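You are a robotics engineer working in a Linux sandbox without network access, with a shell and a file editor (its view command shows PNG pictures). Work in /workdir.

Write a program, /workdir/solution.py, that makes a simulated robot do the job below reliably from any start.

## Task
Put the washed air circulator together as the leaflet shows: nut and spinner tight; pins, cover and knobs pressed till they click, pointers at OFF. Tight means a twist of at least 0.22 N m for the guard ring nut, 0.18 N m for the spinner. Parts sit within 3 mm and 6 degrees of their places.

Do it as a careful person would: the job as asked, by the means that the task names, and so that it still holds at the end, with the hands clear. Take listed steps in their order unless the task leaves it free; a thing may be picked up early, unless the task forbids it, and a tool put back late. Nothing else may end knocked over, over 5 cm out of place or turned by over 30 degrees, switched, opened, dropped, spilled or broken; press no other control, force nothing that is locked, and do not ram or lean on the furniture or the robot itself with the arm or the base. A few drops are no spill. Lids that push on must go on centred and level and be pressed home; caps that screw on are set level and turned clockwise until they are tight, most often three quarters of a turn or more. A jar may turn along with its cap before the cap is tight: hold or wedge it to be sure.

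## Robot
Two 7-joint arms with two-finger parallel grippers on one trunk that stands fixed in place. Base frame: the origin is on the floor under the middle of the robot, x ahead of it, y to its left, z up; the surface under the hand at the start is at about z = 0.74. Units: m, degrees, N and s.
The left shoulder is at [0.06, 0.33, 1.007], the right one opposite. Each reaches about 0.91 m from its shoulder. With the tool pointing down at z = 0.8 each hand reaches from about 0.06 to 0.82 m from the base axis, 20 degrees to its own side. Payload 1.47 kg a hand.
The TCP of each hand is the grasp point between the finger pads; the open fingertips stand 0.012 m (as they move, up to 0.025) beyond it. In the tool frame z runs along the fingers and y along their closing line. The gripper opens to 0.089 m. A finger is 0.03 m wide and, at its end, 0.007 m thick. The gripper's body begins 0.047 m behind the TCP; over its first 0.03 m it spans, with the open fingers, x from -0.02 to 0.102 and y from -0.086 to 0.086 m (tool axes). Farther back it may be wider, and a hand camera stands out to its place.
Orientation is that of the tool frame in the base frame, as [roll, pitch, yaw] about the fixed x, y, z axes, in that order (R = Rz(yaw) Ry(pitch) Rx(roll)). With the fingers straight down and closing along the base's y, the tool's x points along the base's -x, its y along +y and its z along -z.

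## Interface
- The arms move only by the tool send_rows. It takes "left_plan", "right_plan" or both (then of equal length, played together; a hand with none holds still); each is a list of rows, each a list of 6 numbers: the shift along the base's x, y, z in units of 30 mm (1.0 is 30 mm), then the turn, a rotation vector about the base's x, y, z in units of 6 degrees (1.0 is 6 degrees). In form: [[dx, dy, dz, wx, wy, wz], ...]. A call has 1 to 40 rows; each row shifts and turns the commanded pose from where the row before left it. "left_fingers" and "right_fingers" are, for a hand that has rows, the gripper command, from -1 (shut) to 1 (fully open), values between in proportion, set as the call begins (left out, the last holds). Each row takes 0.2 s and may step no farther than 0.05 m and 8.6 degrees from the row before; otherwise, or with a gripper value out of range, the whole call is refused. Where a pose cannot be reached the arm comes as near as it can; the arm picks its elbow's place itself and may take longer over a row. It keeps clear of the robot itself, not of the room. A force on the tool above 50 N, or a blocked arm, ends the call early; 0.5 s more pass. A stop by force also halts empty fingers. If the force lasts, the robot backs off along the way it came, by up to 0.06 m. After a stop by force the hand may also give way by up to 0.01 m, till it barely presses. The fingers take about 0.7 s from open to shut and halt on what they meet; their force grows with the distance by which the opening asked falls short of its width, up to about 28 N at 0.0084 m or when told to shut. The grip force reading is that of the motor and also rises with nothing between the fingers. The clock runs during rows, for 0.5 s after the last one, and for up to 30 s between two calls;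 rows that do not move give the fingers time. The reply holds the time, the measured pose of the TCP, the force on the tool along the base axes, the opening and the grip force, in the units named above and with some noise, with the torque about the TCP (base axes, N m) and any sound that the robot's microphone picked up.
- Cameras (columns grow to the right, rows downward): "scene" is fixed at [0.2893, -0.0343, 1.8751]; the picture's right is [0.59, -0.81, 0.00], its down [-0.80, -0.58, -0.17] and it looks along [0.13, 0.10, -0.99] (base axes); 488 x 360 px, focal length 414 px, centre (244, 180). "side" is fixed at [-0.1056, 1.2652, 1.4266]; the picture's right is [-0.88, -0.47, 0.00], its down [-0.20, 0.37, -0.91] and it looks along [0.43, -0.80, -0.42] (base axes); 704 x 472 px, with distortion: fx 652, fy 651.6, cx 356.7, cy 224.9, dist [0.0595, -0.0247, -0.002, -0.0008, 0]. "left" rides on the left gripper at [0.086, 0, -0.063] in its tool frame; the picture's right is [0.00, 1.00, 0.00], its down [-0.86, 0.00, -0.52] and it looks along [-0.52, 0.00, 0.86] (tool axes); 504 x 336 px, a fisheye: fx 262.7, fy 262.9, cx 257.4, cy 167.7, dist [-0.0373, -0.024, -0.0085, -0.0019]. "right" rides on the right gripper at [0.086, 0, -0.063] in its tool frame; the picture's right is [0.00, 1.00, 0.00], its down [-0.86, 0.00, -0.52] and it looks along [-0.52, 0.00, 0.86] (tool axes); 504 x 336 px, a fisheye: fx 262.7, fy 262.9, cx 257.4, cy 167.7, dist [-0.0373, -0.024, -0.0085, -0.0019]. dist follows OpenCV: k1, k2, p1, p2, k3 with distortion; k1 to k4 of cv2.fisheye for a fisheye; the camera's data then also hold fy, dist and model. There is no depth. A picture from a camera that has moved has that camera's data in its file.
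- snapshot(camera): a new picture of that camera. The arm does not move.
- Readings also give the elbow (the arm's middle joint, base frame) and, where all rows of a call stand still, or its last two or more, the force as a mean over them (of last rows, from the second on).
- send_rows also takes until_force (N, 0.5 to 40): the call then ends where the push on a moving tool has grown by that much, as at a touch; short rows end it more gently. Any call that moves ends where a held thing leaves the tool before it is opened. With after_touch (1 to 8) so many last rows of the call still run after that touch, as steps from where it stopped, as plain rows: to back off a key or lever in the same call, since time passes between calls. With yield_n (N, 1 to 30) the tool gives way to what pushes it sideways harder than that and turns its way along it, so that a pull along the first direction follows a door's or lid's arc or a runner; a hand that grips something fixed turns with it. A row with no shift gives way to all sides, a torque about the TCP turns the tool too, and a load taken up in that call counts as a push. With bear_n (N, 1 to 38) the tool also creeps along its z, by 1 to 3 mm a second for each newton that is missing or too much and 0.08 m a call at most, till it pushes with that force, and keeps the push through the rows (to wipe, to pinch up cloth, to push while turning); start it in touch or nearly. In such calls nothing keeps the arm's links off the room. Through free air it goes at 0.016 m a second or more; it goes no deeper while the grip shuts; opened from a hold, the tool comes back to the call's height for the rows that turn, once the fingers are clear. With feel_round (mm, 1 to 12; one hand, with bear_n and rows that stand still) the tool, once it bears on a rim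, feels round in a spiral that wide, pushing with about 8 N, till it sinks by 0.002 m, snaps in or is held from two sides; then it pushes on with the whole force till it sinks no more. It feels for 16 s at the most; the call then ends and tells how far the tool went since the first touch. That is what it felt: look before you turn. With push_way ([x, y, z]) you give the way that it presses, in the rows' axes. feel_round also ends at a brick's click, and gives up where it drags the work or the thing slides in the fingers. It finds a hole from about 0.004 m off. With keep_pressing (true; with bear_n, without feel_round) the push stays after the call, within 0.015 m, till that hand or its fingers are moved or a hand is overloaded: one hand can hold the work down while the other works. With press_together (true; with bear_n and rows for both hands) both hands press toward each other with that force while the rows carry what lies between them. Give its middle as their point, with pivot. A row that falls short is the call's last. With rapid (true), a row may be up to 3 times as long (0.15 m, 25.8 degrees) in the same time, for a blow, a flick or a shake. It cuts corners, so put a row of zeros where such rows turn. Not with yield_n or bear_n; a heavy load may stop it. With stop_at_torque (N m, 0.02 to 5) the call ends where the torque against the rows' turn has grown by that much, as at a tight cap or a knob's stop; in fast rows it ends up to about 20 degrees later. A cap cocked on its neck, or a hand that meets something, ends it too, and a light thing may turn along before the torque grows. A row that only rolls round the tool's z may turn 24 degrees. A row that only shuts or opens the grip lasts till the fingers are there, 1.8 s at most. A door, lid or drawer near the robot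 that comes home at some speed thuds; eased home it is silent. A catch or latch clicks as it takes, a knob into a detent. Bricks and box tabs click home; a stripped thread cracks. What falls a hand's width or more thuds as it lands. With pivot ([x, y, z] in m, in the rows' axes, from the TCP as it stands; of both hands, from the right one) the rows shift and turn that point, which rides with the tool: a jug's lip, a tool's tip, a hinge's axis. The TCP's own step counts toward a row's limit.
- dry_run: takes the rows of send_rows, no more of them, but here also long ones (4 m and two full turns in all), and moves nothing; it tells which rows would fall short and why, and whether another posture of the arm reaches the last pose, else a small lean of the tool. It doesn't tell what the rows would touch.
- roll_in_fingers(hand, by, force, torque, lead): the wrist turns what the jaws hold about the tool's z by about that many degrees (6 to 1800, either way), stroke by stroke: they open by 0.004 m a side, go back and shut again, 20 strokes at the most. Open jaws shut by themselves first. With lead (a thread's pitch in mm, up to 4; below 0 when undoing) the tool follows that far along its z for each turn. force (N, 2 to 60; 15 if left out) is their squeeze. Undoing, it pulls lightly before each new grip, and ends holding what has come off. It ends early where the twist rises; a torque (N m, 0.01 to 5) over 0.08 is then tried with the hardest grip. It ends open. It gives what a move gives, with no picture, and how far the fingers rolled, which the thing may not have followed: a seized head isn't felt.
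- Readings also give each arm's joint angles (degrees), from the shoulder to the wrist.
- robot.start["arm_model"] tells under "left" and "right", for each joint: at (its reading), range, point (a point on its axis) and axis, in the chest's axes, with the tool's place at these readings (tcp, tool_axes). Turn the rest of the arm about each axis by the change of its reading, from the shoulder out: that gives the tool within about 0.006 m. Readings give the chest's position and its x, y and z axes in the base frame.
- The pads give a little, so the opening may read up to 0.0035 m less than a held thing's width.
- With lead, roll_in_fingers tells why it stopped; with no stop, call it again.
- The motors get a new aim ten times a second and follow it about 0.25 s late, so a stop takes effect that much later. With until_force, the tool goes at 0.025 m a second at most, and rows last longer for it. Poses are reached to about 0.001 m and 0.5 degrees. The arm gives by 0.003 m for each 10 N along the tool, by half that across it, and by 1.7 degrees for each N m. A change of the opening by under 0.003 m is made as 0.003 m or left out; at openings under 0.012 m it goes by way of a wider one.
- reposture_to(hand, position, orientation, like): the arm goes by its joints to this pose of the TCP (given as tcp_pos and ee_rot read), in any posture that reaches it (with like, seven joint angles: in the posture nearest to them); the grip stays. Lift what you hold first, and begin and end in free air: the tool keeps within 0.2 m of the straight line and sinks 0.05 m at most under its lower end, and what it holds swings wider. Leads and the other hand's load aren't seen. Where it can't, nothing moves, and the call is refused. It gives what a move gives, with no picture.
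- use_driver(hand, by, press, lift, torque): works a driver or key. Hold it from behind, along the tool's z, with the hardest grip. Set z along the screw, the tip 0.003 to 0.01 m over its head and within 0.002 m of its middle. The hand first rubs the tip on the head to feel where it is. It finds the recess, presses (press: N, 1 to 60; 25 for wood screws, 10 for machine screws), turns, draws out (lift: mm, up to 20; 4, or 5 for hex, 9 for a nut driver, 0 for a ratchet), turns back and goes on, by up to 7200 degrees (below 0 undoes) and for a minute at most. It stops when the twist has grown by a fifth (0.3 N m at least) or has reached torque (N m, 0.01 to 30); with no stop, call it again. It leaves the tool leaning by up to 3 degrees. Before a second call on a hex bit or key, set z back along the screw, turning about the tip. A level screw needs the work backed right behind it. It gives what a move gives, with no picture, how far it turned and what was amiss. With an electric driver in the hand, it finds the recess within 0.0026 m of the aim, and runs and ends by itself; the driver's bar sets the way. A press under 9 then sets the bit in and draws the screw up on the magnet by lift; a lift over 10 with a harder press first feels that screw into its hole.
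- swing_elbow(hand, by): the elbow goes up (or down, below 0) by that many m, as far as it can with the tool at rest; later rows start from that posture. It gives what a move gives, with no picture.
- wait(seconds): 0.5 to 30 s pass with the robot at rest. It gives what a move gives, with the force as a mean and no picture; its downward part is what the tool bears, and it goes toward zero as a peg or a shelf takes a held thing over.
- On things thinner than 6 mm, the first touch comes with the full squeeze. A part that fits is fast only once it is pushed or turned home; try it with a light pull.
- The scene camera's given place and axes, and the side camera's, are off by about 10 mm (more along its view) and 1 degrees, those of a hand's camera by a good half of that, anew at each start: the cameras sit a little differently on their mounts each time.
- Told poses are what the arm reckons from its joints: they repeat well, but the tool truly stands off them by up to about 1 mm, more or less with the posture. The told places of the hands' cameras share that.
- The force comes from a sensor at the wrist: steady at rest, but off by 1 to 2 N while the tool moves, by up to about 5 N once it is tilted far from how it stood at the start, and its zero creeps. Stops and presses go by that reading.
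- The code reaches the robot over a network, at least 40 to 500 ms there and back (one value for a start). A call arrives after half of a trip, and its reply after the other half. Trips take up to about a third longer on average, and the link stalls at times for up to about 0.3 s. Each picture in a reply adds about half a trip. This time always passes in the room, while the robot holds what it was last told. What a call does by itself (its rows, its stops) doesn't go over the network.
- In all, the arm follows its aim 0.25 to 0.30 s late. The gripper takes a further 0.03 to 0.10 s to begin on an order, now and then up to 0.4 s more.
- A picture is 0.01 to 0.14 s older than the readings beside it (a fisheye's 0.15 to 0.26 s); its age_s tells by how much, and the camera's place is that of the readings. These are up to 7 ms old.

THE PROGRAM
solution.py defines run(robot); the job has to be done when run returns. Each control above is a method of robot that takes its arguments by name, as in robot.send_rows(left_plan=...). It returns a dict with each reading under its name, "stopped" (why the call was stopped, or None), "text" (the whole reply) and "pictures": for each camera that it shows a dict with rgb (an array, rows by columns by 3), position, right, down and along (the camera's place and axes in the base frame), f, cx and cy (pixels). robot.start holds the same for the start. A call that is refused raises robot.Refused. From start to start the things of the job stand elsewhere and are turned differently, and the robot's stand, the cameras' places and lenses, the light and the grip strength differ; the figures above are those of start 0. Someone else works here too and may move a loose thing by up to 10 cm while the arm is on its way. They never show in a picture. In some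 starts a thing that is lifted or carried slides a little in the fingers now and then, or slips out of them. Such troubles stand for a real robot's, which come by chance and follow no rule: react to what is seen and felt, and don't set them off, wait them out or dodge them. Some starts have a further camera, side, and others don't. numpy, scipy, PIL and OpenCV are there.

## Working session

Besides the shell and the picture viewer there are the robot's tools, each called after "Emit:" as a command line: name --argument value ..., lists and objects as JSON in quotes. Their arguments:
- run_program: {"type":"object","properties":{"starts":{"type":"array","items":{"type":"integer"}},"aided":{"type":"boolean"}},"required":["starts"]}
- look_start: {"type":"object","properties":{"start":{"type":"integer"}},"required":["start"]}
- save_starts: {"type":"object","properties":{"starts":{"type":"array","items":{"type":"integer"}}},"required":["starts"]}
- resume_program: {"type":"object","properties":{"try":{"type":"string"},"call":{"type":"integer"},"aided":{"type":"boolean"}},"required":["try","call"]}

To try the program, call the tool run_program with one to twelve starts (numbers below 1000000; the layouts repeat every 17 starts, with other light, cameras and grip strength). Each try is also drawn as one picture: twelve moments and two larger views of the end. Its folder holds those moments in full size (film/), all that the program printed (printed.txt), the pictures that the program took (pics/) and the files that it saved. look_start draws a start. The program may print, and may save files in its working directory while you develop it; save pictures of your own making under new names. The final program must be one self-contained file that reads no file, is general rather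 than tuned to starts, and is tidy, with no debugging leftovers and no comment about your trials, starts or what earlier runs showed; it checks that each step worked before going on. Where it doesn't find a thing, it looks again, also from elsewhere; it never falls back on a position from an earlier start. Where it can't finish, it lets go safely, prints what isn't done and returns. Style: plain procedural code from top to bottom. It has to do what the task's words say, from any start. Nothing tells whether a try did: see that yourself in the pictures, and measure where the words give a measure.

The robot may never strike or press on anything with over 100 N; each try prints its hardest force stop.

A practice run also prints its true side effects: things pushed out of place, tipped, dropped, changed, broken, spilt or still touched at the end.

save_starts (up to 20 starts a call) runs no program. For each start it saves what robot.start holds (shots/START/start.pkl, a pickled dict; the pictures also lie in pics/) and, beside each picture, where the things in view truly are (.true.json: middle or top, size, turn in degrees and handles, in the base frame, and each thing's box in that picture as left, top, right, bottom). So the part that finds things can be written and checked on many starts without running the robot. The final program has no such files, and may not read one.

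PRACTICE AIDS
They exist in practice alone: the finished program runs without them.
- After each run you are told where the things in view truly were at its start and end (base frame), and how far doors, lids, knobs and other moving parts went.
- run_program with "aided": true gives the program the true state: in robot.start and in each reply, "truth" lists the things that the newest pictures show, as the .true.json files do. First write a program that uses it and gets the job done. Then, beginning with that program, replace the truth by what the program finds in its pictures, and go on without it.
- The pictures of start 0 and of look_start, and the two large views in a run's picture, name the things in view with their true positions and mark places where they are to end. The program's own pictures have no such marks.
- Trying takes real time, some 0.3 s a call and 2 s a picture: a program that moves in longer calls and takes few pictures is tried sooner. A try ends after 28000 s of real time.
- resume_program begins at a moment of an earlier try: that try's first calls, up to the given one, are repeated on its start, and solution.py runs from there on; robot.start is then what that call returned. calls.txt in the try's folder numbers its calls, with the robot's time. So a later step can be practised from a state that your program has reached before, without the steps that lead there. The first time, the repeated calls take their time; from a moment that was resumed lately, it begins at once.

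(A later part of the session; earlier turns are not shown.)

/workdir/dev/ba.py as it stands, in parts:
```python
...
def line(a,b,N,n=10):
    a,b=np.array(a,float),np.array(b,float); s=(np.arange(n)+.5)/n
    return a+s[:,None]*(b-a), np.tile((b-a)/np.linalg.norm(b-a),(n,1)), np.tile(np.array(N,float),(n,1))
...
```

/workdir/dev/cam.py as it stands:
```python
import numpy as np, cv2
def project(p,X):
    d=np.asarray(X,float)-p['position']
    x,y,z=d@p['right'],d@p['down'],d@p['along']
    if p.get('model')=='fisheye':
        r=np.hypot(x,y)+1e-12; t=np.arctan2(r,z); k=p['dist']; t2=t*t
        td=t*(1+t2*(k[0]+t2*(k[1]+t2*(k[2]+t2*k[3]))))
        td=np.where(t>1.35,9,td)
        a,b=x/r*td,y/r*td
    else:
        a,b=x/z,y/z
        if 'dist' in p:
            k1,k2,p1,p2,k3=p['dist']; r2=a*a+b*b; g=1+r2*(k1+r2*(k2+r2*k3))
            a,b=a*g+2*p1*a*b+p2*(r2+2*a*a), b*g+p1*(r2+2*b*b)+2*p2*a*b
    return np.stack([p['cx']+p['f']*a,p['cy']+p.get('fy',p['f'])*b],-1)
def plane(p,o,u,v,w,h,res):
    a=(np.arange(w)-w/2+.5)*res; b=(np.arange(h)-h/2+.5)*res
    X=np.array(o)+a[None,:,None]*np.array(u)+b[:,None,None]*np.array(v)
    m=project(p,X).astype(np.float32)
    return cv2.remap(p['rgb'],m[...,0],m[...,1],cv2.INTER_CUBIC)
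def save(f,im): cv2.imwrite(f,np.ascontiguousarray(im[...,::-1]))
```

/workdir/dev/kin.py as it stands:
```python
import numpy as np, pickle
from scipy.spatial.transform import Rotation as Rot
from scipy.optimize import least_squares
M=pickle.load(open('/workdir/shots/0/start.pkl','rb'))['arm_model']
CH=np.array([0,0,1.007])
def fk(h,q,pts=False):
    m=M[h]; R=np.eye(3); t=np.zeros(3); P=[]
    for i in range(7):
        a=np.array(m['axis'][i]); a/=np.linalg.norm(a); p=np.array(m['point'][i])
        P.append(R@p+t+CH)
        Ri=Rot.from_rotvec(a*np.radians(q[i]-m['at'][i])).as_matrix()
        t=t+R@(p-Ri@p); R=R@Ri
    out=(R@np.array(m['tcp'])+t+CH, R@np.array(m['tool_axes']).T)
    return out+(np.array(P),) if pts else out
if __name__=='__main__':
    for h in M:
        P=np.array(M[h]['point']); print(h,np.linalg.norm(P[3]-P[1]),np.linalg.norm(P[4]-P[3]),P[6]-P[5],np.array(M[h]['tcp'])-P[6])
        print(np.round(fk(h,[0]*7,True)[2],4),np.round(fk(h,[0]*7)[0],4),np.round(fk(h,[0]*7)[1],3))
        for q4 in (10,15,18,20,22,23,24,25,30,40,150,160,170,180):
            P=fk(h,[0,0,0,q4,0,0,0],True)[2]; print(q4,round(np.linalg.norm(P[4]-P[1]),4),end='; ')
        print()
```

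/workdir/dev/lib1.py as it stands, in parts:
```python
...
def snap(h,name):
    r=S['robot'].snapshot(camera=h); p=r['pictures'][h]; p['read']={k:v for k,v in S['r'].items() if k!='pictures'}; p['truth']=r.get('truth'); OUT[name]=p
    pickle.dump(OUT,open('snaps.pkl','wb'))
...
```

View /tmp/a.png

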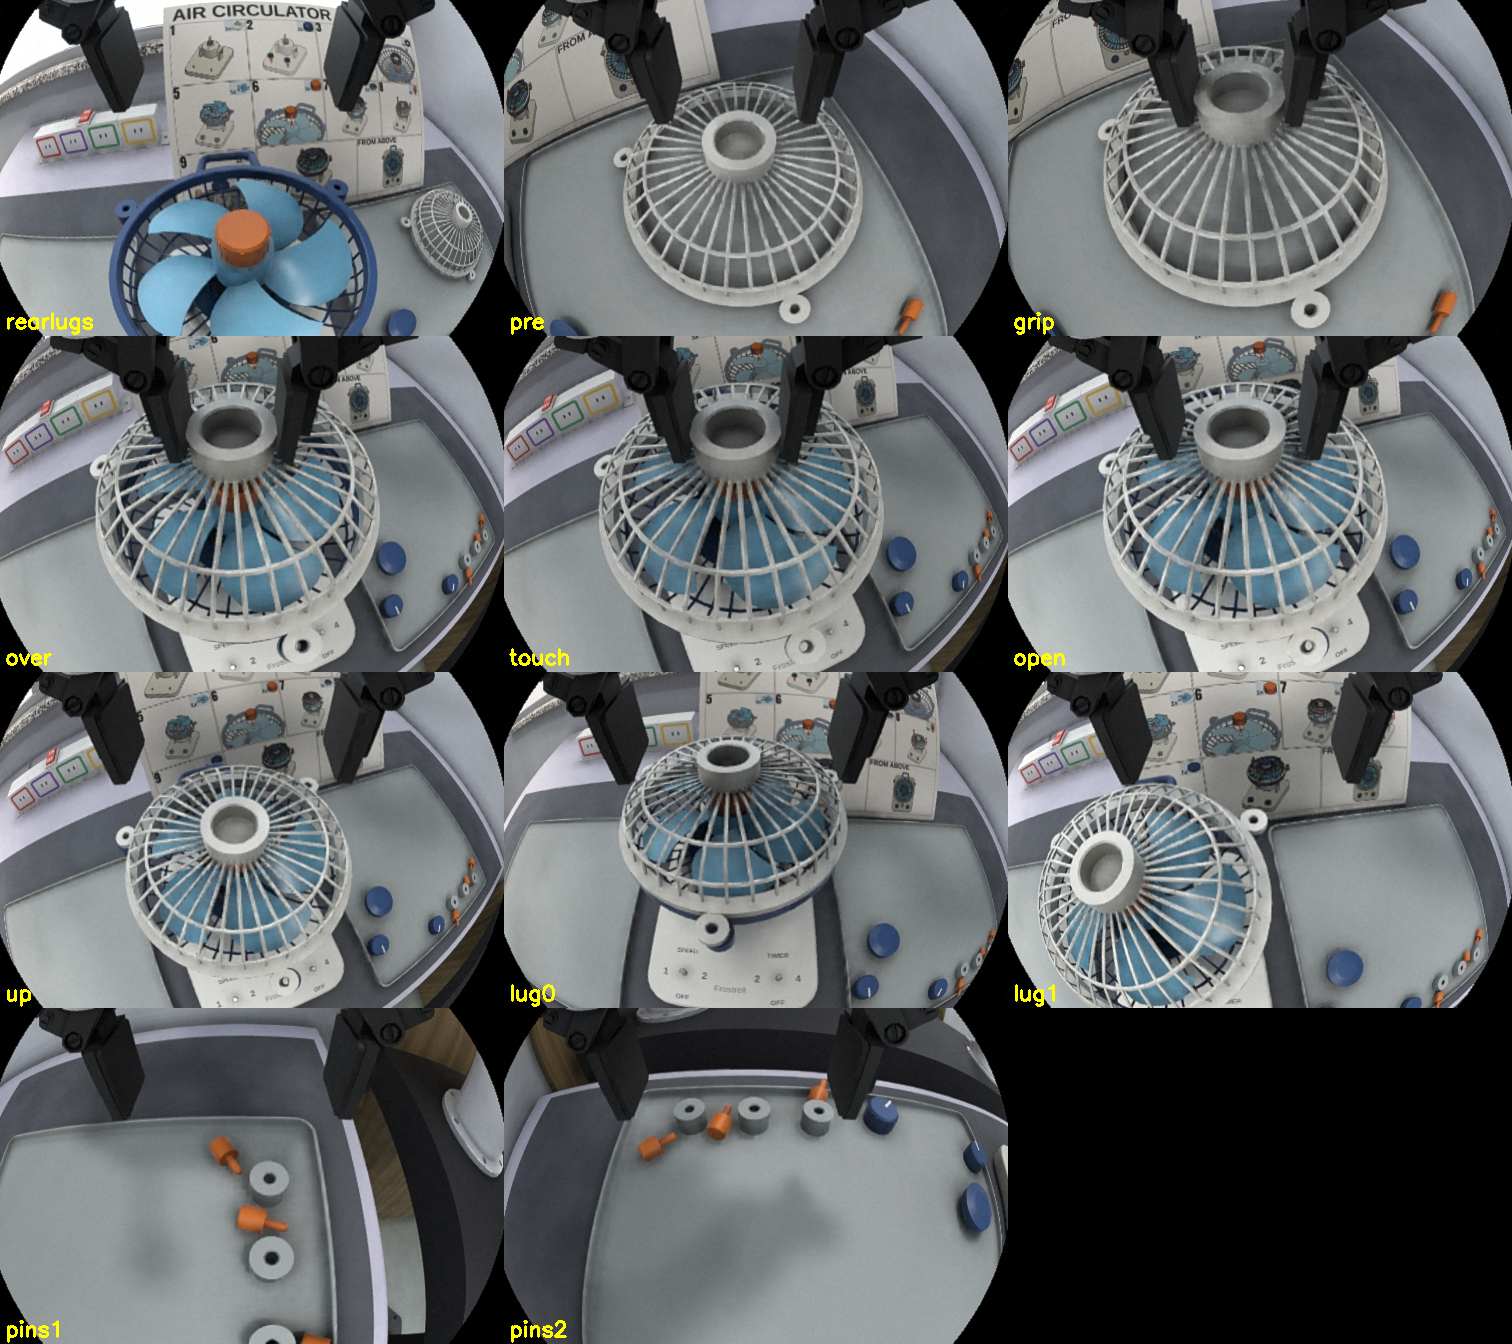

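```bash
cd /workdir; python - <<'E'
import pickle,glob,numpy as np
for i in range(17):
    s=pickle.load(open(f'shots/{i}/start.pkl','rb'))
    print(i,s['left_joint angles'],s['left_elbow'],s['right_joint angles'],s['right_elbow'],s['chest position'], [np.round(s['arm_model'][h]['point'][0],3).tolist() for h in ('left','right')])
for f in ('runs/016_start0/snaps.pkl','runs/014_start0/snaps.pkl','runs/015_start0/snaps.pkl'):
    P=pickle.load(open(f,'rb'))
    for n,p in P.items():
        r=p['read']; print(n,r['right_tcp_pos'],r['right_ee_rot'],r['right_joint angles'],r['right_elbow'])
C=pickle.load(open('runs/005_start0/close.pkl','rb')); print(list(C['nut'].keys()))
E
python dev/kin.py
```

```text
0 [27.9, -5.8, 1.8, 108.6, 0.2, 77.2, -150.4] [0.079, 0.318, 1.304] [20.0, -23.5, -2.7, 127.5, -1.1, 76.0, -162.2] [-0.0039, -0.356, 1.2971] [0.0001, -0.0, 1.0069] [[0.06, 0.33, 0.0], [0.06, -0.33, 0.0]]
1 [47.8, -8.4, -18.7, 118.2, -2.8, 69.9, -149.8] [0.0769, 0.3371, 1.3042] [50.1, -28.7, -26.7, 124.3, -12.6, 81.9, -152.0] [0.0141, -0.4211, 1.287] [0.0001, 0.0001, 1.007] [[0.06, 0.33, 0.0], [0.06, -0.33, 0.0]]
2 [28.9, -2.6, 3.1, 106.9, 0.1, 75.7, -148.1] [0.0931, 0.3089, 1.302] [-58.7, -35.9, 47.5, 130.0, 26.3, 77.3, 156.6] [0.019, -0.1881, 1.2651] [-0.0001, -0.0, 1.007] [[0.06, 0.33, 0.0], [0.06, -0.33, 0.0]]
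3 [60.3, -19.8, -20.7, 112.2, -6.9, 86.3, -138.9] [0.0499, 0.385, 1.299] [20.0, -24.0, -3.0, 126.9, -1.3, 77.2, -162.3] [-0.006, -0.357, 1.296] [0.0001, -0.0002, 1.0069] [[0.06, 0.33, 0.0], [0.06, -0.33, 0.0]]
4 [42.2, -13.1, -3.9, 107.3, -0.9, 85.8, -141.5] [0.051, 0.3431, 1.3041] [43.0, -30.5, -22.6, 127.5, -11.4, 81.1, -155.1] [-0.0041, -0.4182, 1.2842] [-0.0001, 0.0, 1.0069] [[0.06, 0.33, 0.0], [0.06, -0.33, 0.0]]
5 [29.8, -6.3, -0.5, 112.8, -0.1, 73.5, -150.7] [0.077, 0.321, 1.304] [49.9, -16.1, -23.6, 121.8, -6.7, 73.2, -150.9] [0.0529, -0.3699, 1.3021] [0.0, 0.0001, 1.0071] [[0.06, 0.33, 0.0], [0.06, -0.33, 0.0]]
6 [60.8, -22.9, -21.8, 115.0, -8.2, 86.5, -138.8] [0.0431, 0.3999, 1.2958] [19.8, -24.7, -3.2, 127.3, -1.4, 77.4, -162.9] [-0.0088, -0.358, 1.295] [0.0, 0.0, 1.0068] [[0.06, 0.33, 0.0], [0.06, -0.33, 0.0]]
7 [60.5, -19.9, -21.0, 113.9, -7.0, 84.8, -138.7] [0.0497, 0.386, 1.2991] [47.1, -30.9, -25.3, 126.0, -12.8, 82.6, -153.4] [0.002, -0.4259, 1.283] [0.0, 0.0001, 1.0069] [[0.06, 0.33, 0.0], [0.06, -0.33, 0.0]]
8 [43.1, -10.9, -15.1, 114.8, -3.0, 75.7, -151.0] [0.0651, 0.344, 1.3039] [22.0, -31.1, 4.2, 137.7, 2.2, 73.3, -155.0] [-0.0399, -0.366, 1.2851] [-0.0, -0.0001, 1.007] [[0.06, 0.33, 0.0], [0.06, -0.33, 0.0]]
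9 [50.7, -10.2, -21.6, 114.6, -3.8, 74.9, -149.6] [0.073, 0.3449, 1.304] [-52.1, -29.1, 43.4, 130.6, 20.5, 72.6, 161.0] [0.0209, -0.2221, 1.281] [0.0001, 0.0001, 1.007] [[0.06, 0.33, 0.0], [0.06, -0.33, 0.0]]
10 [28.7, -2.9, 2.8, 111.3, 0.1, 71.7, -148.5] [0.0919, 0.3101, 1.3019] [25.3, -20.8, -16.2, 127.0, -5.9, 73.1, -168.2] [0.0149, -0.3671, 1.299] [-0.0, -0.0, 1.0071] [[0.06, 0.33, 0.0], [0.06, -0.33, 0.0]]
11 [60.6, -21.3, -21.3, 114.1, -7.6, 85.8, -138.9] [0.047, 0.392, 1.298] [55.5, -26.9, -29.7, 121.0, -13.1, 83.0, -149.9] [0.029, -0.4199, 1.2892] [0.0, 0.0002, 1.0069] [[0.06, 0.33, 0.0], [0.06, -0.33, 0.0]]
12 [28.5, -3.0, 2.8, 113.2, 0.1, 69.8, -148.8] [0.091, 0.3103, 1.3022] [59.7, -20.2, -49.2, 121.1, -15.8, 73.0, -162.9] [0.0591, -0.41, 1.294] [0.0, -0.0002, 1.007] [[0.06, 0.33, 0.0], [0.06, -0.33, 0.0]]
13 [62.3, -29.3, -24.1, 120.9, -11.6, 86.2, -138.2] [0.0323, 0.4299, 1.2859] [29.6, -16.5, -20.9, 121.1, -6.0, 74.5, -168.8] [0.0379, -0.3642, 1.302] [-0.0, -0.0, 1.007] [[0.06, 0.33, 0.0], [0.06, -0.33, 0.0]]
14 [53.7, -18.5, -15.5, 116.9, -4.9, 81.1, -140.3] [0.0451, 0.3749, 1.301] [64.0, -27.0, -35.0, 117.8, -15.2, 85.1, -146.7] [0.045, -0.4281, 1.2878] [0.0002, 0.0, 1.0068] [[0.06, 0.33, 0.0], [0.06, -0.33, 0.0]]
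15 [40.1, -10.1, -12.7, 120.8, -2.3, 69.2, -151.6] [0.067, 0.34, 1.3042] [70.1, -17.1, -50.6, 120.2, -13.9, 71.4, -154.7] [0.0799, -0.3951, 1.2972] [0.0001, 0.0001, 1.0068] [[0.06, 0.33, 0.0], [0.06, -0.33, 0.0]]
16 [43.3, -14.7, -16.9, 116.0, -4.3, 78.2, -152.2] [0.0521, 0.3593, 1.3031] [71.8, -9.7, -55.6, 115.8, -8.5, 69.9, -160.6] [0.095, -0.363, 1.301] [-0.0001, -0.0003, 1.0071] [[0.06, 0.33, 0.0], [0.06, -0.33, 0.0]]
rearlugs [0.4898, 0.1395, 0.9901] [179.8, 19.9, 170.0] [39.4, 26.0, 18.0, 83.3, -28.5, 65.6, -104.3] [0.184, -0.207, 1.2481]
pre [0.4913, -0.2027, 0.8498] [179.7, -0.1, 159.8] [11.1, 5.9, 5.3, 130.9, -0.4, 43.1, -143.2] [0.1399, -0.3091, 1.293]
grip [0.4913, -0.2023, 0.813] [179.7, -0.1, 159.8] [11.1, 10.5, 5.3, 132.4, -1.1, 37.1, -142.7] [0.162, -0.3049, 1.2862]
over [0.4699, 0.1382, 0.9594] [179.8, 0.2, 158.1] [37.0, 31.7, 16.8, 76.1, -9.3, 73.2, -104.1] [0.208, -0.2, 1.23]
touch [0.4703, 0.1385, 0.945] [179.8, 0.2, 158.2] [36.8, 32.1, 16.8, 77.9, -9.5, 71.0, -104.0] [0.2101, -0.1992, 1.2279]
open [0.4703, 0.1384, 0.9448] [179.8, 0.0, 157.7] [36.5, 32.2, 17.1, 77.8, -9.4, 71.2, -103.6] [0.21, -0.1989, 1.2279]
up [0.4697, 0.138, 0.9951] [179.8, 0.0, 157.7] [36.9, 31.6, 17.6, 70.5, -9.2, 79.0, -104.0] [0.2071, -0.1999, 1.2298]
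lug0 [0.4196, 0.1301, 0.9697] [-179.9, 9.9, -179.6] [36.8, 18.6, 21.0, 95.6, -16.8, 62.4, -116.7] [0.1609, -0.2311, 1.2689]
lug1 [0.4989, 0.0603, 0.9701] [180.0, 0.0, 170.1] [27.3, 23.9, 18.1, 86.2, -7.7, 71.2, -123.7] [0.1989, -0.24, 1.255]
pins1 [0.3396, -0.2698, 0.8202] [179.9, 0.0, 90.3] [11.0, -20.5, 1.3, 164.8, 0.7, 35.5, -78.7] [0.0069, -0.3389, 1.3]
pins2 [0.3599, -0.219, 0.8204] [-180.0, 0.2, 0.4] [0.6, -13.7, 20.9, 158.0, 8.5, 35.4, 13.6] [0.0381, -0.3109, 1.3031]
open [0.4702, 0.1394, 0.9189] [-179.8, 0.0, 111.2] [40.1, 33.0, 11.9, 79.9, -6.9, 67.9, -58.4] [0.2079, -0.1911, 1.2251]
up [0.4699, 0.1396, 0.9684] [-179.8, 0.0, 111.2] [40.2, 31.7, 12.4, 73.9, -6.6, 75.2, -58.7] [0.204, -0.1941, 1.229]
rearlugs [0.4898, 0.1387, 0.9902] [-179.8, 20.0, 170.0] [7.2, 71.9, 103.3, 78.8, -94.9, 108.7, -85.8] [0.3259, -0.245, 1.1101]
pre [0.4887, -0.0641, 0.9861] [179.8, 8.5, 164.4] [-22.6, 91.2, 124.8, 106.5, -90.4, 124.8, -83.7] [0.3479, -0.4031, 1.031]
grip [0.4844, -0.0702, 0.9679] [-179.6, 8.7, 165.6] [-22.9, 95.6, 125.4, 109.8, -93.3, 126.8, -84.3] [0.3482, -0.4049, 1.0081]
over [0.4702, 0.1365, 1.1158] [179.7, 1.8, 159.4] [35.6, 60.1, 110.7, 23.8, -97.7, 124.9, -97.4] [0.2299, -0.1481, 1.1691]
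touch [0.4703, 0.1391, 1.0936] [179.7, 1.7, 159.4] [25.9, 65.1, 113.9, 39.9, -93.0, 123.6, -89.7] [0.27, -0.175, 1.1499]
open [0.4709, 0.1386, 1.0931] [179.7, 1.8, 159.4] [26.2, 66.0, 116.2, 40.1, -95.3, 124.5, -89.8] [0.2711, -0.1739, 1.147]
up [0.4699, 0.1384, 1.1138] [179.7, 1.8, 159.5] [37.6, 59.7, 109.6, 21.0, -98.3, 124.5, -98.7] [0.223, -0.1422, 1.1701]
lug0 [0.4185, 0.1309, 0.9703] [179.8, 10.0, -179.8] [3.6, 81.8, 113.2, 90.2, -91.8, 113.6, -87.1] [0.343, -0.2642, 1.0691]
lug1 [0.5006, 0.0592, 0.9705] [-179.8, 0.0, 169.9] [-3.3, 83.5, 115.7, 80.1, -87.7, 116.5, -91.1] [0.351, -0.299, 1.0629]
pins1 [0.4641, -0.0723, 0.9604] [-180.0, 0.4, 129.2] [-22.9, 98.2, 126.7, 108.0, -86.9, 127.6, -45.8] [0.348, -0.406, 0.9959]
pins2 [0.4604, -0.0767, 0.9548] [-179.9, 0.5, 124.4] [-24.2, 98.9, 126.1, 109.8, -86.5, 127.3, -40.7] [0.346, -0.4119, 0.9919]
['position', 'right', 'down', 'along', 'f', 'cx', 'cy', 'fy', 'dist', 'model', 'age_s', 'rgb']
left 0.29766235905804417 0.35113030344873397 [ 0.0661 -0.0376 -0.097 ] [ 1.000e-04  1.000e-04 -1.498e-01]
[[ 0.06    0.33    1.007 ]
 [ 0.06    0.33    1.007 ]
 [ 0.06    0.33    1.3   ]
 [ 0.1125  0.33    1.3   ]
 [ 0.035   0.33    1.6425]
 [ 0.035   0.33    1.6425]
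 [-0.041   0.33    1.7395]] [-0.041   0.3299  1.8893] [[-1. -0. -0.]
 [ 0. -1.  0.]
 [-0.  0.  1.]]
10 0.6447; 15 0.6473; 18 0.6482; 20 0.6486; 22 0.6488; 23 0.6488; 24 0.6488; 25 0.6487; 30 0.6476; 40 0.6416; 150 0.293; 160 0.2425; 170 0.1908; 180 0.1391; 
right 0.2976947765749342 0.351145610822633 [ 0.0723  0.0232 -0.097 ] [ 0.000e+00  1.000e-04 -1.498e-01]
[[ 0.06   -0.33    1.007 ]
 [ 0.06   -0.33    1.007 ]
 [ 0.06   -0.33    1.3   ]
 [ 0.1126 -0.33    1.3   ]
 [ 0.0351 -0.33    1.6425]
 [ 0.0351 -0.33    1.6425]
 [-0.0408 -0.33    1.7395]] [-0.0407 -0.33    1.8893] [[-1. -0.  0.]
 [ 0. -1.  0.]
 [ 0.  0.  1.]]
10 0.6448; 15 0.6473; 18 0.6482; 20 0.6486; 22 0.6488; 23 0.6488; 24 0.6488; 25 0.6487; 30 0.6476; 40 0.6417; 150 0.293; 160 0.2425; 170 0.1908; 180 0.1391; 
```

```bash
cd /workdir/dev; python - <<'E'
import pickle,numpy as np,cv2
from cam import *
out=[]
for i in (4,14):
    s=pickle.load(open(f'../shots/{i}/start.pkl','rb')); p=s['pictures']['scene']
    b=np.array([[.62,.09],[.72,.09]][i==14])
    im=plane(p,[b[0]+.05,b[1]-0.1,0.74],[0,-1,0],[-1,0,0],1400,800,0.001)
    for k in range(-7,8):
        cv2.line(im,(700+100*k,0),(700+100*k,800),(255,255,0),1); cv2.putText(im,'%.1f'%(-0.1-0.1*k),(702+100*k,15),0,0.5,(255,255,0),1)
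    for k in range(-4,4):
        y=450-100*(k+1); cv2.line(im,(0,y),(1400,y),(255,255,0),1); cv2.putText(im,'%.1f'%(0.1*(k+1)),(2,y-2),0,0.5,(255,255,0),1)
    out.append(im)
save('/tmp/a.png',np.vstack(out))
E
```

```text
(no output)
```

View /tmp/a.png

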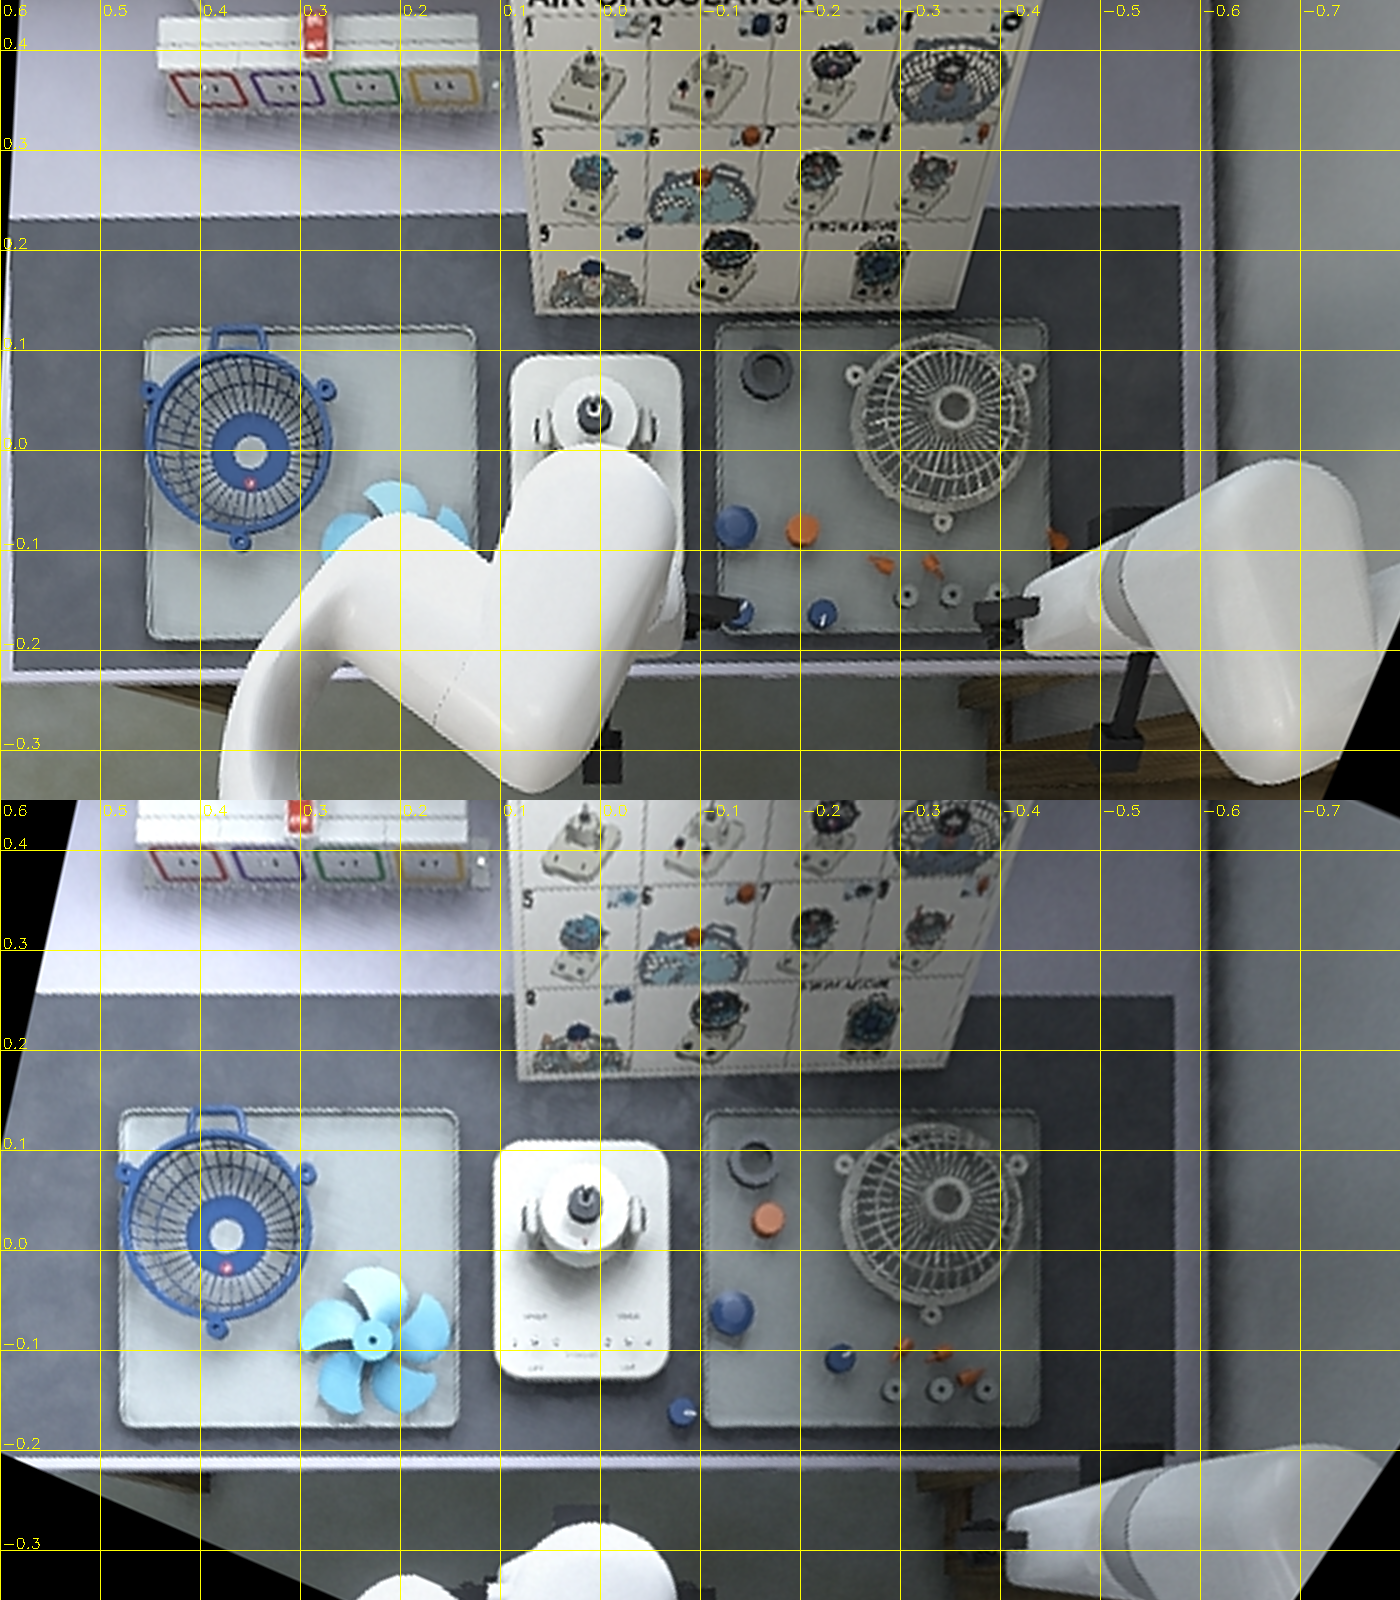

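```bash
mkdir -p /workdir/src; cd /workdir/src; cat > a_base.py <<'E'
"""Assembles the air circulator in the order of its leaflet.

Units are m, degrees and N. A part's frame has its origin under its axis and z up as
it is fitted. A tool pose is (x, y, z, side, lean): `side` is the compass direction of
the hand's camera, `lean` swings the fingers from straight down toward that side.
"""
import cv2
import numpy as np
from scipy.optimize import least_squares
from scipy.spatial.transform import Rotation

HANDS = ('left', 'right')
TABLE, TRAY_FLOOR = 0.740, 0.744
WIDE = 0.0888
UP = np.array([0.0, 0.0, 1.0])

link = {}       # the robot and its last readings
aim = {}        # hand -> commanded tool frame
mount = {}      # hand -> shift and turn of its camera from where it is said to be
held = {}       # hand -> (name, frame of the part in the tool frame)
where = {}      # name -> frame of a thing as last seen


# ---------------------------------------------------------------- frames

def upright(x=0.0, y=0.0, z=0.0, yaw=0.0):
    c, s = np.cos(np.radians(yaw)), np.sin(np.radians(yaw))
    return np.array([[c, -s, 0, x], [s, c, 0, y], [0, 0, 1, z], [0, 0, 0, 1.0]])


def nudge(step):
    """The frame for a shift (m) and a rotation vector (rad)."""
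    frame = np.eye(4)
    frame[:3, :3], frame[:3, 3] = Rotation.from_rotvec(step[3:]).as_matrix(), step[:3]
    return frame


def tool_frame(pose):
    pose = np.asarray(pose, float)
    side, lean = np.radians(pose[..., 3]), np.radians(pose[..., 4])
    c, s, cl, sl, zero = np.cos(side), np.sin(side), np.cos(lean), np.sin(lean), 0 * side
    rows = [[c * cl, s, c * sl, pose[..., 0]], [s * cl, -c, s * sl, pose[..., 1]],
            [sl, zero, -cl, pose[..., 2]], [zero, zero, zero, zero + 1]]
    return np.moveaxis(np.array(rows), (0, 1), (-2, -1))


def tool_pose(frame):
    side = np.degrees(np.arctan2(frame[..., 0, 1], -frame[..., 1, 1]))
    lean = np.degrees(np.arctan2(frame[..., 2, 0], -frame[..., 2, 2]))
    return np.concatenate([frame[..., :3, 3], side[..., None], lean[..., None]], -1)


def apply(frame, points):
    return np.asarray(points, float) @ np.swapaxes(frame[..., :3, :3], -1, -2) + (
        frame[:3, 3] if frame.ndim == 2 else frame[..., None, :3, 3])


def inverse(frame):
    return np.linalg.inv(frame)


def raised(frame, height):
    return upright(z=height) @ frame


def wrap(angle):
    return (angle + 180) % 360 - 180


def heading(vector):
    return np.degrees(np.arctan2(vector[..., 1], vector[..., 0]))


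def toward(angle):
    angle = np.radians(angle)
    return np.stack([np.cos(angle), np.sin(angle), 0 * angle], -1)


def length(vector):
    return np.linalg.norm(vector, axis=-1)


def kind(name):
    return name.rstrip(' 0123456789')


E
cat > b_arm.py <<'E'
# ---------------------------------------------------------------- the arms

UPPER_ARM, FOREARM, FOREARM_BEND, WRIST_OFFSET, HAND_LENGTH = 0.2977, 0.3511, 12.75, 0.076, 0.247
STRETCH = 0.636
CAMERA, CAMERA_AXIS = np.array([0.086, 0, -0.063]), np.array([-0.52, 0, 0.854])


def shoulder(hand):
    start = link['robot'].start
    return np.add(start['chest position'], start['arm_model'][hand]['point'][0])


def bearing(hand, point):
    return heading(np.asarray(point)[..., :3] - shoulder(hand))


def posture(hand, frames):
    """With the elbow up: the wrist's distance from the shoulder and joints 5 and 7."""
    roll = np.arange(-180, 180, 3.0)
    along = frames[..., None, :3, 2]
    out = apply(frames, toward(roll)) - frames[..., None, :3, 3]
    wrist = frames[..., None, :3, 3] - HAND_LENGTH * along - WRIST_OFFSET * out - shoulder(hand)
    span, ahead = length(wrist), toward(heading(wrist))
    corner = (span ** 2 + FOREARM ** 2 - UPPER_ARM ** 2) / (2 * span * FOREARM)
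    slope = np.arcsin(wrist[..., 2] / span) - np.arccos(np.clip(corner, -1, 1)) + np.radians(FOREARM_BEND)
    forearm = np.cos(slope)[..., None] * ahead + np.sin(slope)[..., None] * UP
    hinge = np.cross(out, along)
    twist = np.degrees(np.arccos(np.clip((hinge * np.cross(UP, ahead)).sum(-1), -1, 1)))
    best = np.argmin(abs((hinge * forearm).sum(-1)) * 400 + twist, -1)[..., None]
    return np.take_along_axis(span, best, -1)[..., 0], np.take_along_axis(twist, best, -1)[..., 0], roll[best[..., 0]]


def strain(hand, frames):
    """How awkward tool frames are for the arm; from 1 on they are out of bounds."""
    span, twist, roll = posture(hand, frames)
    return np.max([(span - 0.56) / (STRETCH - 0.56), (0.26 - span) / 0.07, twist / 45, (abs(roll) - 70) / 72, 0 * span], 0)


def drawn_in(hand, poses):
    """The poses, pulled toward the shoulder as far as is needed to reach them."""
    poses = np.array(poses, float)
    for _ in range(4):
        excess = np.maximum(posture(hand, tool_frame(poses))[0] - STRETCH, 0)
        poses[..., :3] -= excess[..., None] * toward(bearing(hand, poses))
    return poses


def fingertip(opening):
    """How far the fingertips stand beyond the TCP."""
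    return np.sqrt(0.055 ** 2 - (opening / 2 - 0.009) ** 2) - 0.0297


def hand_points(opening, step):
    """Points on the outside of the gripper, its camera and the wrist."""
    tip, half = fingertip(opening), opening / 2
    across = np.arange(-0.015, 0.0151, step)
    outlines = [(0, tip), (0.0035, tip), (0.007, tip), (0, tip - 0.008), (0.012, tip - 0.008), (0.013, tip - 0.02), (0.025, tip - 0.045)]
    points = [(x, sign * (half + y), z) for x in across for y, z in outlines for sign in (-1, 1)]
    points += [(x, sign * (half + y), tip - back) for x in (-0.015, 0.015) for y in (0, 0.007)
               for back in np.arange(step, 0.035, step) for sign in (-1, 1)]
    points += [(x, y, -0.047) for x in (-0.02, 0.02) for y in np.linspace(-1, 1, 9) * (0.06 + 0.3 * opening)]
    points += [(x, y, z) for x, z in ((0.045, -0.075), (0.07, -0.065), (0.102, -0.05), (0.112, -0.085)) for y in (-0.018, 0, 0.018)]
    points += [0.048 * toward(a) - back * UP for a in range(0, 360, 45) for back in (0.095, 0.14, 0.19, 0.24, 0.29)]
    return np.array(points)


E
cat > c_room.py <<'E'
# ---------------------------------------------------------------- what is in the way

# Upright stacks of (radius, top) that enclose each part.
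BULK = {'knob': [(0.0135, 0.017)], 'nut': [(0.025, 0.014)], 'spinner': [(0.015, 0.018)], 'cover': [(0.021, 0.018)],
        'pin': [(0.007, 0.027)], 'socket': [(0.011, 0.016)], 'impeller': [(0.019, 0.026), (0.076, 0.024)],
        'rear guard': [(0.125, 0.041)], 'front guard': [(0.108, 0.011), (0.085, 0.028), (0.068, 0.039), (0.045, 0.042), (0.021, 0.054)],
        'body': [(0.058, 0.101), (0.016, 0.118), (0.005, 0.161)]}


def clearance(points, skip=()):
    """Distance of points from the things on the table, the leaflet and the wall."""
    local = apply(inverse(where['body']), points)
    gaps = [0.82 * (0.135 - local[..., 0]) + 0.57 * local[..., 2], local[..., 1] + 0.60]
    for name, frame in where.items():
        if name in skip:
            continue
        local = apply(inverse(frame), points)
        radius = length(local[..., :2])
        gaps += [np.maximum(radius - r, local[..., 2] - top) for r, top in BULK[kind(name)]]
    return np.min(gaps, 0)


E
cat > d_move.py <<'E'
# ---------------------------------------------------------------- moving

def note(reply):
    link['reply'] = reply
    return reply


def reading(hand, what):
    return np.array(link['reply'][f'{hand}_{what}'], float)


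def tool(hand):
    """The measured tool frame."""
    turn = Rotation.from_euler('xyz', reading(hand, 'ee_rot'), degrees=True).as_rotvec()
    return nudge(np.r_[reading(hand, 'tcp_pos'), turn])


def follow(hand, frames, **options):
    """Sends the hand through the frames, a row each. Returns why it was stopped, if it was."""
    for first in range(0, len(frames), 40):
        rows = []
        for frame in frames[first:first + 40]:
            turn = Rotation.from_matrix(frame[:3, :3] @ aim[hand][:3, :3].T).as_rotvec(degrees=True)
            rows.append(np.r_[(frame - aim[hand])[:3, 3] / 0.03, turn / 6].tolist())
            aim[hand] = frame
        reply = note(link['robot'].send_rows(**{hand + '_plan': rows}, **options))
        if reply['stopped'] or any('out of reach' in key for key in reply):
            aim[hand] = tool(hand)
            return reply['stopped'] or 'out of reach'
    return None


def glide(hand, goal, step=0.02, turn=6, rest=0, **options):
    """Moves the tool to a frame in a straight line."""
    start = aim[hand]
    shift = (goal - start)[:3, 3]
    rotation = Rotation.from_matrix(goal[:3, :3] @ start[:3, :3].T).as_rotvec()
    count = int(max(length(shift) / step, np.degrees(length(rotation)) / turn)) + 1
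    frames = []
    for share in np.arange(1, count + 1) / count:
        frames.append(nudge(np.r_[start[:3, 3] + share * shift, share * rotation]))
        frames[-1][:3, :3] = frames[-1][:3, :3] @ start[:3, :3]
    return follow(hand, frames + [goal] * rest, **options)


def fingers(hand, opening):
    follow(hand, [aim[hand]], **{hand + '_fingers': float(np.clip(2 * opening / WIDE - 1, -1, 1))})
    return float(reading(hand, 'opening'))


def route(hand, start, goal, height):
    """Poses from start to goal: up, across at no less than the height, and down."""
    ends = np.array([start, goal])
    ends[:, 3] = wrap(ends[:, 3] - bearing(hand, ends))
    corners = ends[[0, 0, 1, 1]]
    corners[1:3, 2] = np.maximum(corners[1:3, 2], height)
    legs = []
    for a, b in zip(corners, corners[1:]):
        swing = wrap(bearing(hand, b) - bearing(hand, a))
        count = max(length((b - a)[:3]) / 0.03, np.hypot(b[3] - a[3] + swing, b[4] - a[4]) / 7)
        if count > 0.01:
            legs += [np.linspace(a, b, int(count) + 2)[1:], [b]]
    poses = np.vstack(legs + [corners[3:]])
    poses[:, 3] += bearing(hand, poses)
    return drawn_in(hand, poses)


def travel(hand, goal):
    """Takes the hand and its load to a pose, as low as clears everything on the way."""
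    start, goal = tool_pose(aim[hand]), np.array(goal, float)
    points = hand_points(float(reading(hand, 'opening')), 0.015)
    for height in np.arange(min(start[2], goal[2]), 1.15, 0.015):
        frames = tool_frame(route(hand, start, goal, height))
        gaps = clearance(apply(np.vstack([aim[hand][None], frames]), points)).min(-1)
        if gaps.min() >= min(0.025, gaps[0] - 0.002, gaps[-1] - 0.002):
            break
    return follow(hand, frames)


def viewpoint(hand, point, distance, side, lean):
    """The pose from which the hand's camera has the point in the middle of its picture."""
    offset = apply(tool_frame([0, 0, 0, side, lean]), CAMERA + distance * CAMERA_AXIS)
    return np.r_[point - offset, side, lean]


E
cat > ../dev/t_collect.py <<'E'
import pickle,time
OUT={}
def snap(h,name):
    r=link['robot'].snapshot(camera=h); p=r['pictures'][h]; p['read']={k:v for k,v in link['reply'].items() if k!='pictures'}; p['truth']=r.get('truth'); p['hand']=h; OUT[name]=p
    for t in r['truth']: TR.setdefault(t['name'],{})[tuple(np.round(np.array(t['centre'][:2])/0.02))]=t
    rr=link['reply']; s,tw,ro=posture(h,tool(h))
    print(name,rr['time_s'],np.round(tool_pose(tool(h)),3).tolist(),rr[h+'_joint angles'],rr[h+'_elbow'],'model %.3f %.0f %.0f'%(s,tw,ro),rr['stopped'] or '',[k for k in rr if 'leant' in k or 'reach' in k])
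    pickle.dump(OUT,open('snaps.pkl','wb'))
TR={}
def run(robot):
    link['robot']=robot; note(robot.start)
    for h in HANDS:
        aim[h]=tool(h); p=dict(robot.start['pictures'][h]); p['read']={k:v for k,v in robot.start.items() if k!='pictures'}; p['hand']=h; OUT['start_'+h]=p
    T={t['name']:t for t in robot.start['truth']}
    b=np.array(T['fan body']['centre'][:2])+[0.025,0]
    where['body']=upright(*b,TABLE); where['rear guard']=upright(b[0],b[1]+0.347,0.744); where['front guard']=upright(b[0]+0.022,b[1]-0.343,0.744)
    def look(h,name,pt,d,rel,lean):
        g=viewpoint(h,np.array(pt),d,bearing(h,pt)+rel,lean); travel(h,g); snap(h,name)
    def up(h):
        q=reading(h,'joint angles')
        if abs(q[2])>12:
            note(robot.swing_elbow(hand=h,by=0.2)); aim[h]=tool(h); print('swing',q,reading(h,'joint angles'),link['reply']['time_s'])
    h='right'; q7=reading(h,'joint angles')[6]
    s=1 if q7<0 else -1
    p0=tool_pose(aim[h])
    for k in range(1): follow(h,[tool_frame(p0-[0,0,0,s*15*i,0]) for i in range(1,7)])
    up(h); travel(h,[0.38,-0.29,1.0,90*s,10]); up(h); snap(h,'park')
    h='left'; p0=tool_pose(aim[h]); follow(h,[tool_frame(p0+[0,0,0,15*i,0]) for i in range(1,4)]); up(h)
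    B=np.r_[b-[0.02,0],0.80]
    for i,(rel,lean,d) in enumerate(((-125,0,0.24),(-65,30,0.24),(0,45,0.24),(0,5,0.24),(65,30,0.24),(125,0,0.24))):
        look(h,f'Lcal{i}',B,d,rel,lean)
    up(h)
    look(h,'Lsurvey',np.r_[b+[-0.02,0.29],0.75],0.30,0,31)
    look(h,'Limp',np.r_[b+[-0.104,0.2],0.77],0.19,0,5)
    look(h,'Lrear',np.r_[b+[0.0,0.347],0.76],0.2,60,15)
    travel(h,[0.36,0.45,1.0,20,10])
    h='right'
    for i,(rel,lean,d) in enumerate(((125,-10,0.24),(65,25,0.24),(0,45,0.24),(0,15,0.24),(-65,25,0.24),(-125,-10,0.24))):
        look(h,f'Rcal{i}',B-[0.03,0.02,0],d,rel,lean)
    up(h)
    look(h,'Rsurvey0',np.r_[b+[-0.07,-0.15],0.75],0.30,0,31)
    look(h,'Rsurvey1',np.r_[b+[-0.07,-0.35],0.75],0.30,0,31)
    F=np.r_[b+[0.022,-0.343],0.77]
    for i,(rel,lean,d) in enumerate(((-125,0,0.22),(-65,25,0.22),(0,10,0.22),(65,25,0.22),(125,0,0.22))):
        look(h,f'Rfront{i}',F,d,rel,lean)
    up(h)
    look(h,'Rpins0',np.r_[b+[-0.14,-0.32],0.75],0.17,90,10)
    look(h,'Rpins1',np.r_[b+[-0.14,-0.41],0.75],0.17,0,10)
    look(h,'Rknobs',np.r_[b+[-0.13,-0.19],0.75],0.18,0,10)
    look(h,'Rnut',np.r_[b+[0.05,-0.17],0.75],0.18,0,20)
    up(h)
E
cat a_base.py b_arm.py c_room.py d_move.py ../dev/t_collect.py > ../solution.py; cd ..; python - <<'E'
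import pickle,numpy as np,types
import solution as s
st=pickle.load(open('shots/0/start.pkl','rb'))
s.link['robot']=types.SimpleNamespace(start=st)
P=pickle.load(open('runs/016_start0/snaps.pkl','rb'))
for n,p in P.items():
    s.note(p['read']); T=s.tool('right'); print(n,np.round(s.tool_pose(T),3),s.posture('right',T),p['read']['right_joint angles'], np.abs(s.tool_frame(s.tool_pose(T))-T).max().round(3))
for w in (0,0.014,0.042,0.0888): print(s.fingertip(w))
E
```

```text
rearlugs [ 4.90000e-01  1.40000e-01  9.90000e-01  1.70068e+02 -1.99000e+01] (array(0.55814694), array(17.77373771), np.float64(117.0)) [39.4, 26.0, 18.0, 83.3, -28.5, 65.6, -104.3] 0.003
pre [ 4.91000e-01 -2.03000e-01  8.50000e-01  1.59799e+02  1.00000e-01] (array(0.38382297), array(0.65457343), np.float64(144.0)) [11.1, 5.9, 5.3, 130.9, -0.4, 43.1, -143.2] 0.005
grip [ 4.91000e-01 -2.02000e-01  8.13000e-01  1.59799e+02  1.00000e-01] (array(0.37703001), array(0.70737716), np.float64(144.0)) [11.1, 10.5, 5.3, 132.4, -1.1, 37.1, -142.7] 0.005
over [ 4.70000e-01  1.38000e-01  9.59000e-01  1.58101e+02 -2.00000e-01] (array(0.58037686), array(1.42541871), np.float64(108.0)) [37.0, 31.7, 16.8, 76.1, -9.3, 73.2, -104.1] 0.003
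touch [ 4.70000e-01  1.38000e-01  9.45000e-01  1.58201e+02 -2.00000e-01] (array(0.57606022), array(1.54982403), np.float64(108.0)) [36.8, 32.1, 16.8, 77.9, -9.5, 71.0, -104.0] 0.003
open [4.700e-01 1.380e-01 9.450e-01 1.577e+02 0.000e+00] (array(0.57620813), array(1.06809833), np.float64(108.0)) [36.5, 32.2, 17.1, 77.8, -9.4, 71.2, -103.6] 0.003
up [4.700e-01 1.380e-01 9.950e-01 1.577e+02 0.000e+00] (array(0.59360025), array(1.04858698), np.float64(108.0)) [36.9, 31.6, 17.6, 70.5, -9.2, 79.0, -104.0] 0.003
lug0 [ 4.20000e-01  1.30000e-01  9.70000e-01 -1.79617e+02 -9.90000e+00] (array(0.52244231), array(8.20171013), np.float64(126.0)) [36.8, 18.6, 21.0, 95.6, -16.8, 62.4, -116.7] 0.002
lug1 [ 4.990e-01  6.000e-02  9.700e-01  1.701e+02 -0.000e+00] (array(0.55279247), array(0.63425391), np.float64(129.0)) [27.3, 23.9, 18.1, 86.2, -7.7, 71.2, -123.7] 0.0
pins1 [ 0.34 -0.27  0.82 90.3  -0.  ] (array(0.21795794), array(0.17469203), np.float64(78.0)) [11.0, -20.5, 1.3, 164.8, 0.7, 35.5, -78.7] 0.002
pins2 [ 0.36  -0.219  0.82   0.4   -0.2  ] (array(0.25195234), array(1.49017377), np.float64(-21.0)) [0.6, -13.7, 20.9, 158.0, 8.5, 35.4, 13.6] 0.0
0.024558639865002143
0.02526362433464518
0.02397494760127857
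0.012393229859444143
```

```bash
cd /workdir/src; sed -i 's/(0.26 - span) \/ 0.07/(0.27 - span) \/ 0.07/' b_arm.py; python - <<'E'
s=open('../dev/t_collect.py').read()
s=s.replace("        g=viewpoint(h,np.array(pt),d,bearing(h,pt)+rel,lean); travel(h,g); snap(h,name)",
"""        g=viewpoint(h,np.array(pt),d,bearing(h,pt)+rel,lean)
        while posture(h,tool_frame(g))[0]<0.24 and lean>-20:
            lean-=5; g=viewpoint(h,np.array(pt),d,bearing(h,pt)+rel,lean)
        travel(h,g); snap(h,name)
        if any('leant' in k for k in link['reply']): raise SystemError(link['reply']['text'])""")
open('../dev/t_collect.py','w').write(s)
E
cat a_base.py b_arm.py c_room.py d_move.py ../dev/t_collect.py > ../solution.py
```

```text
(no output)
```

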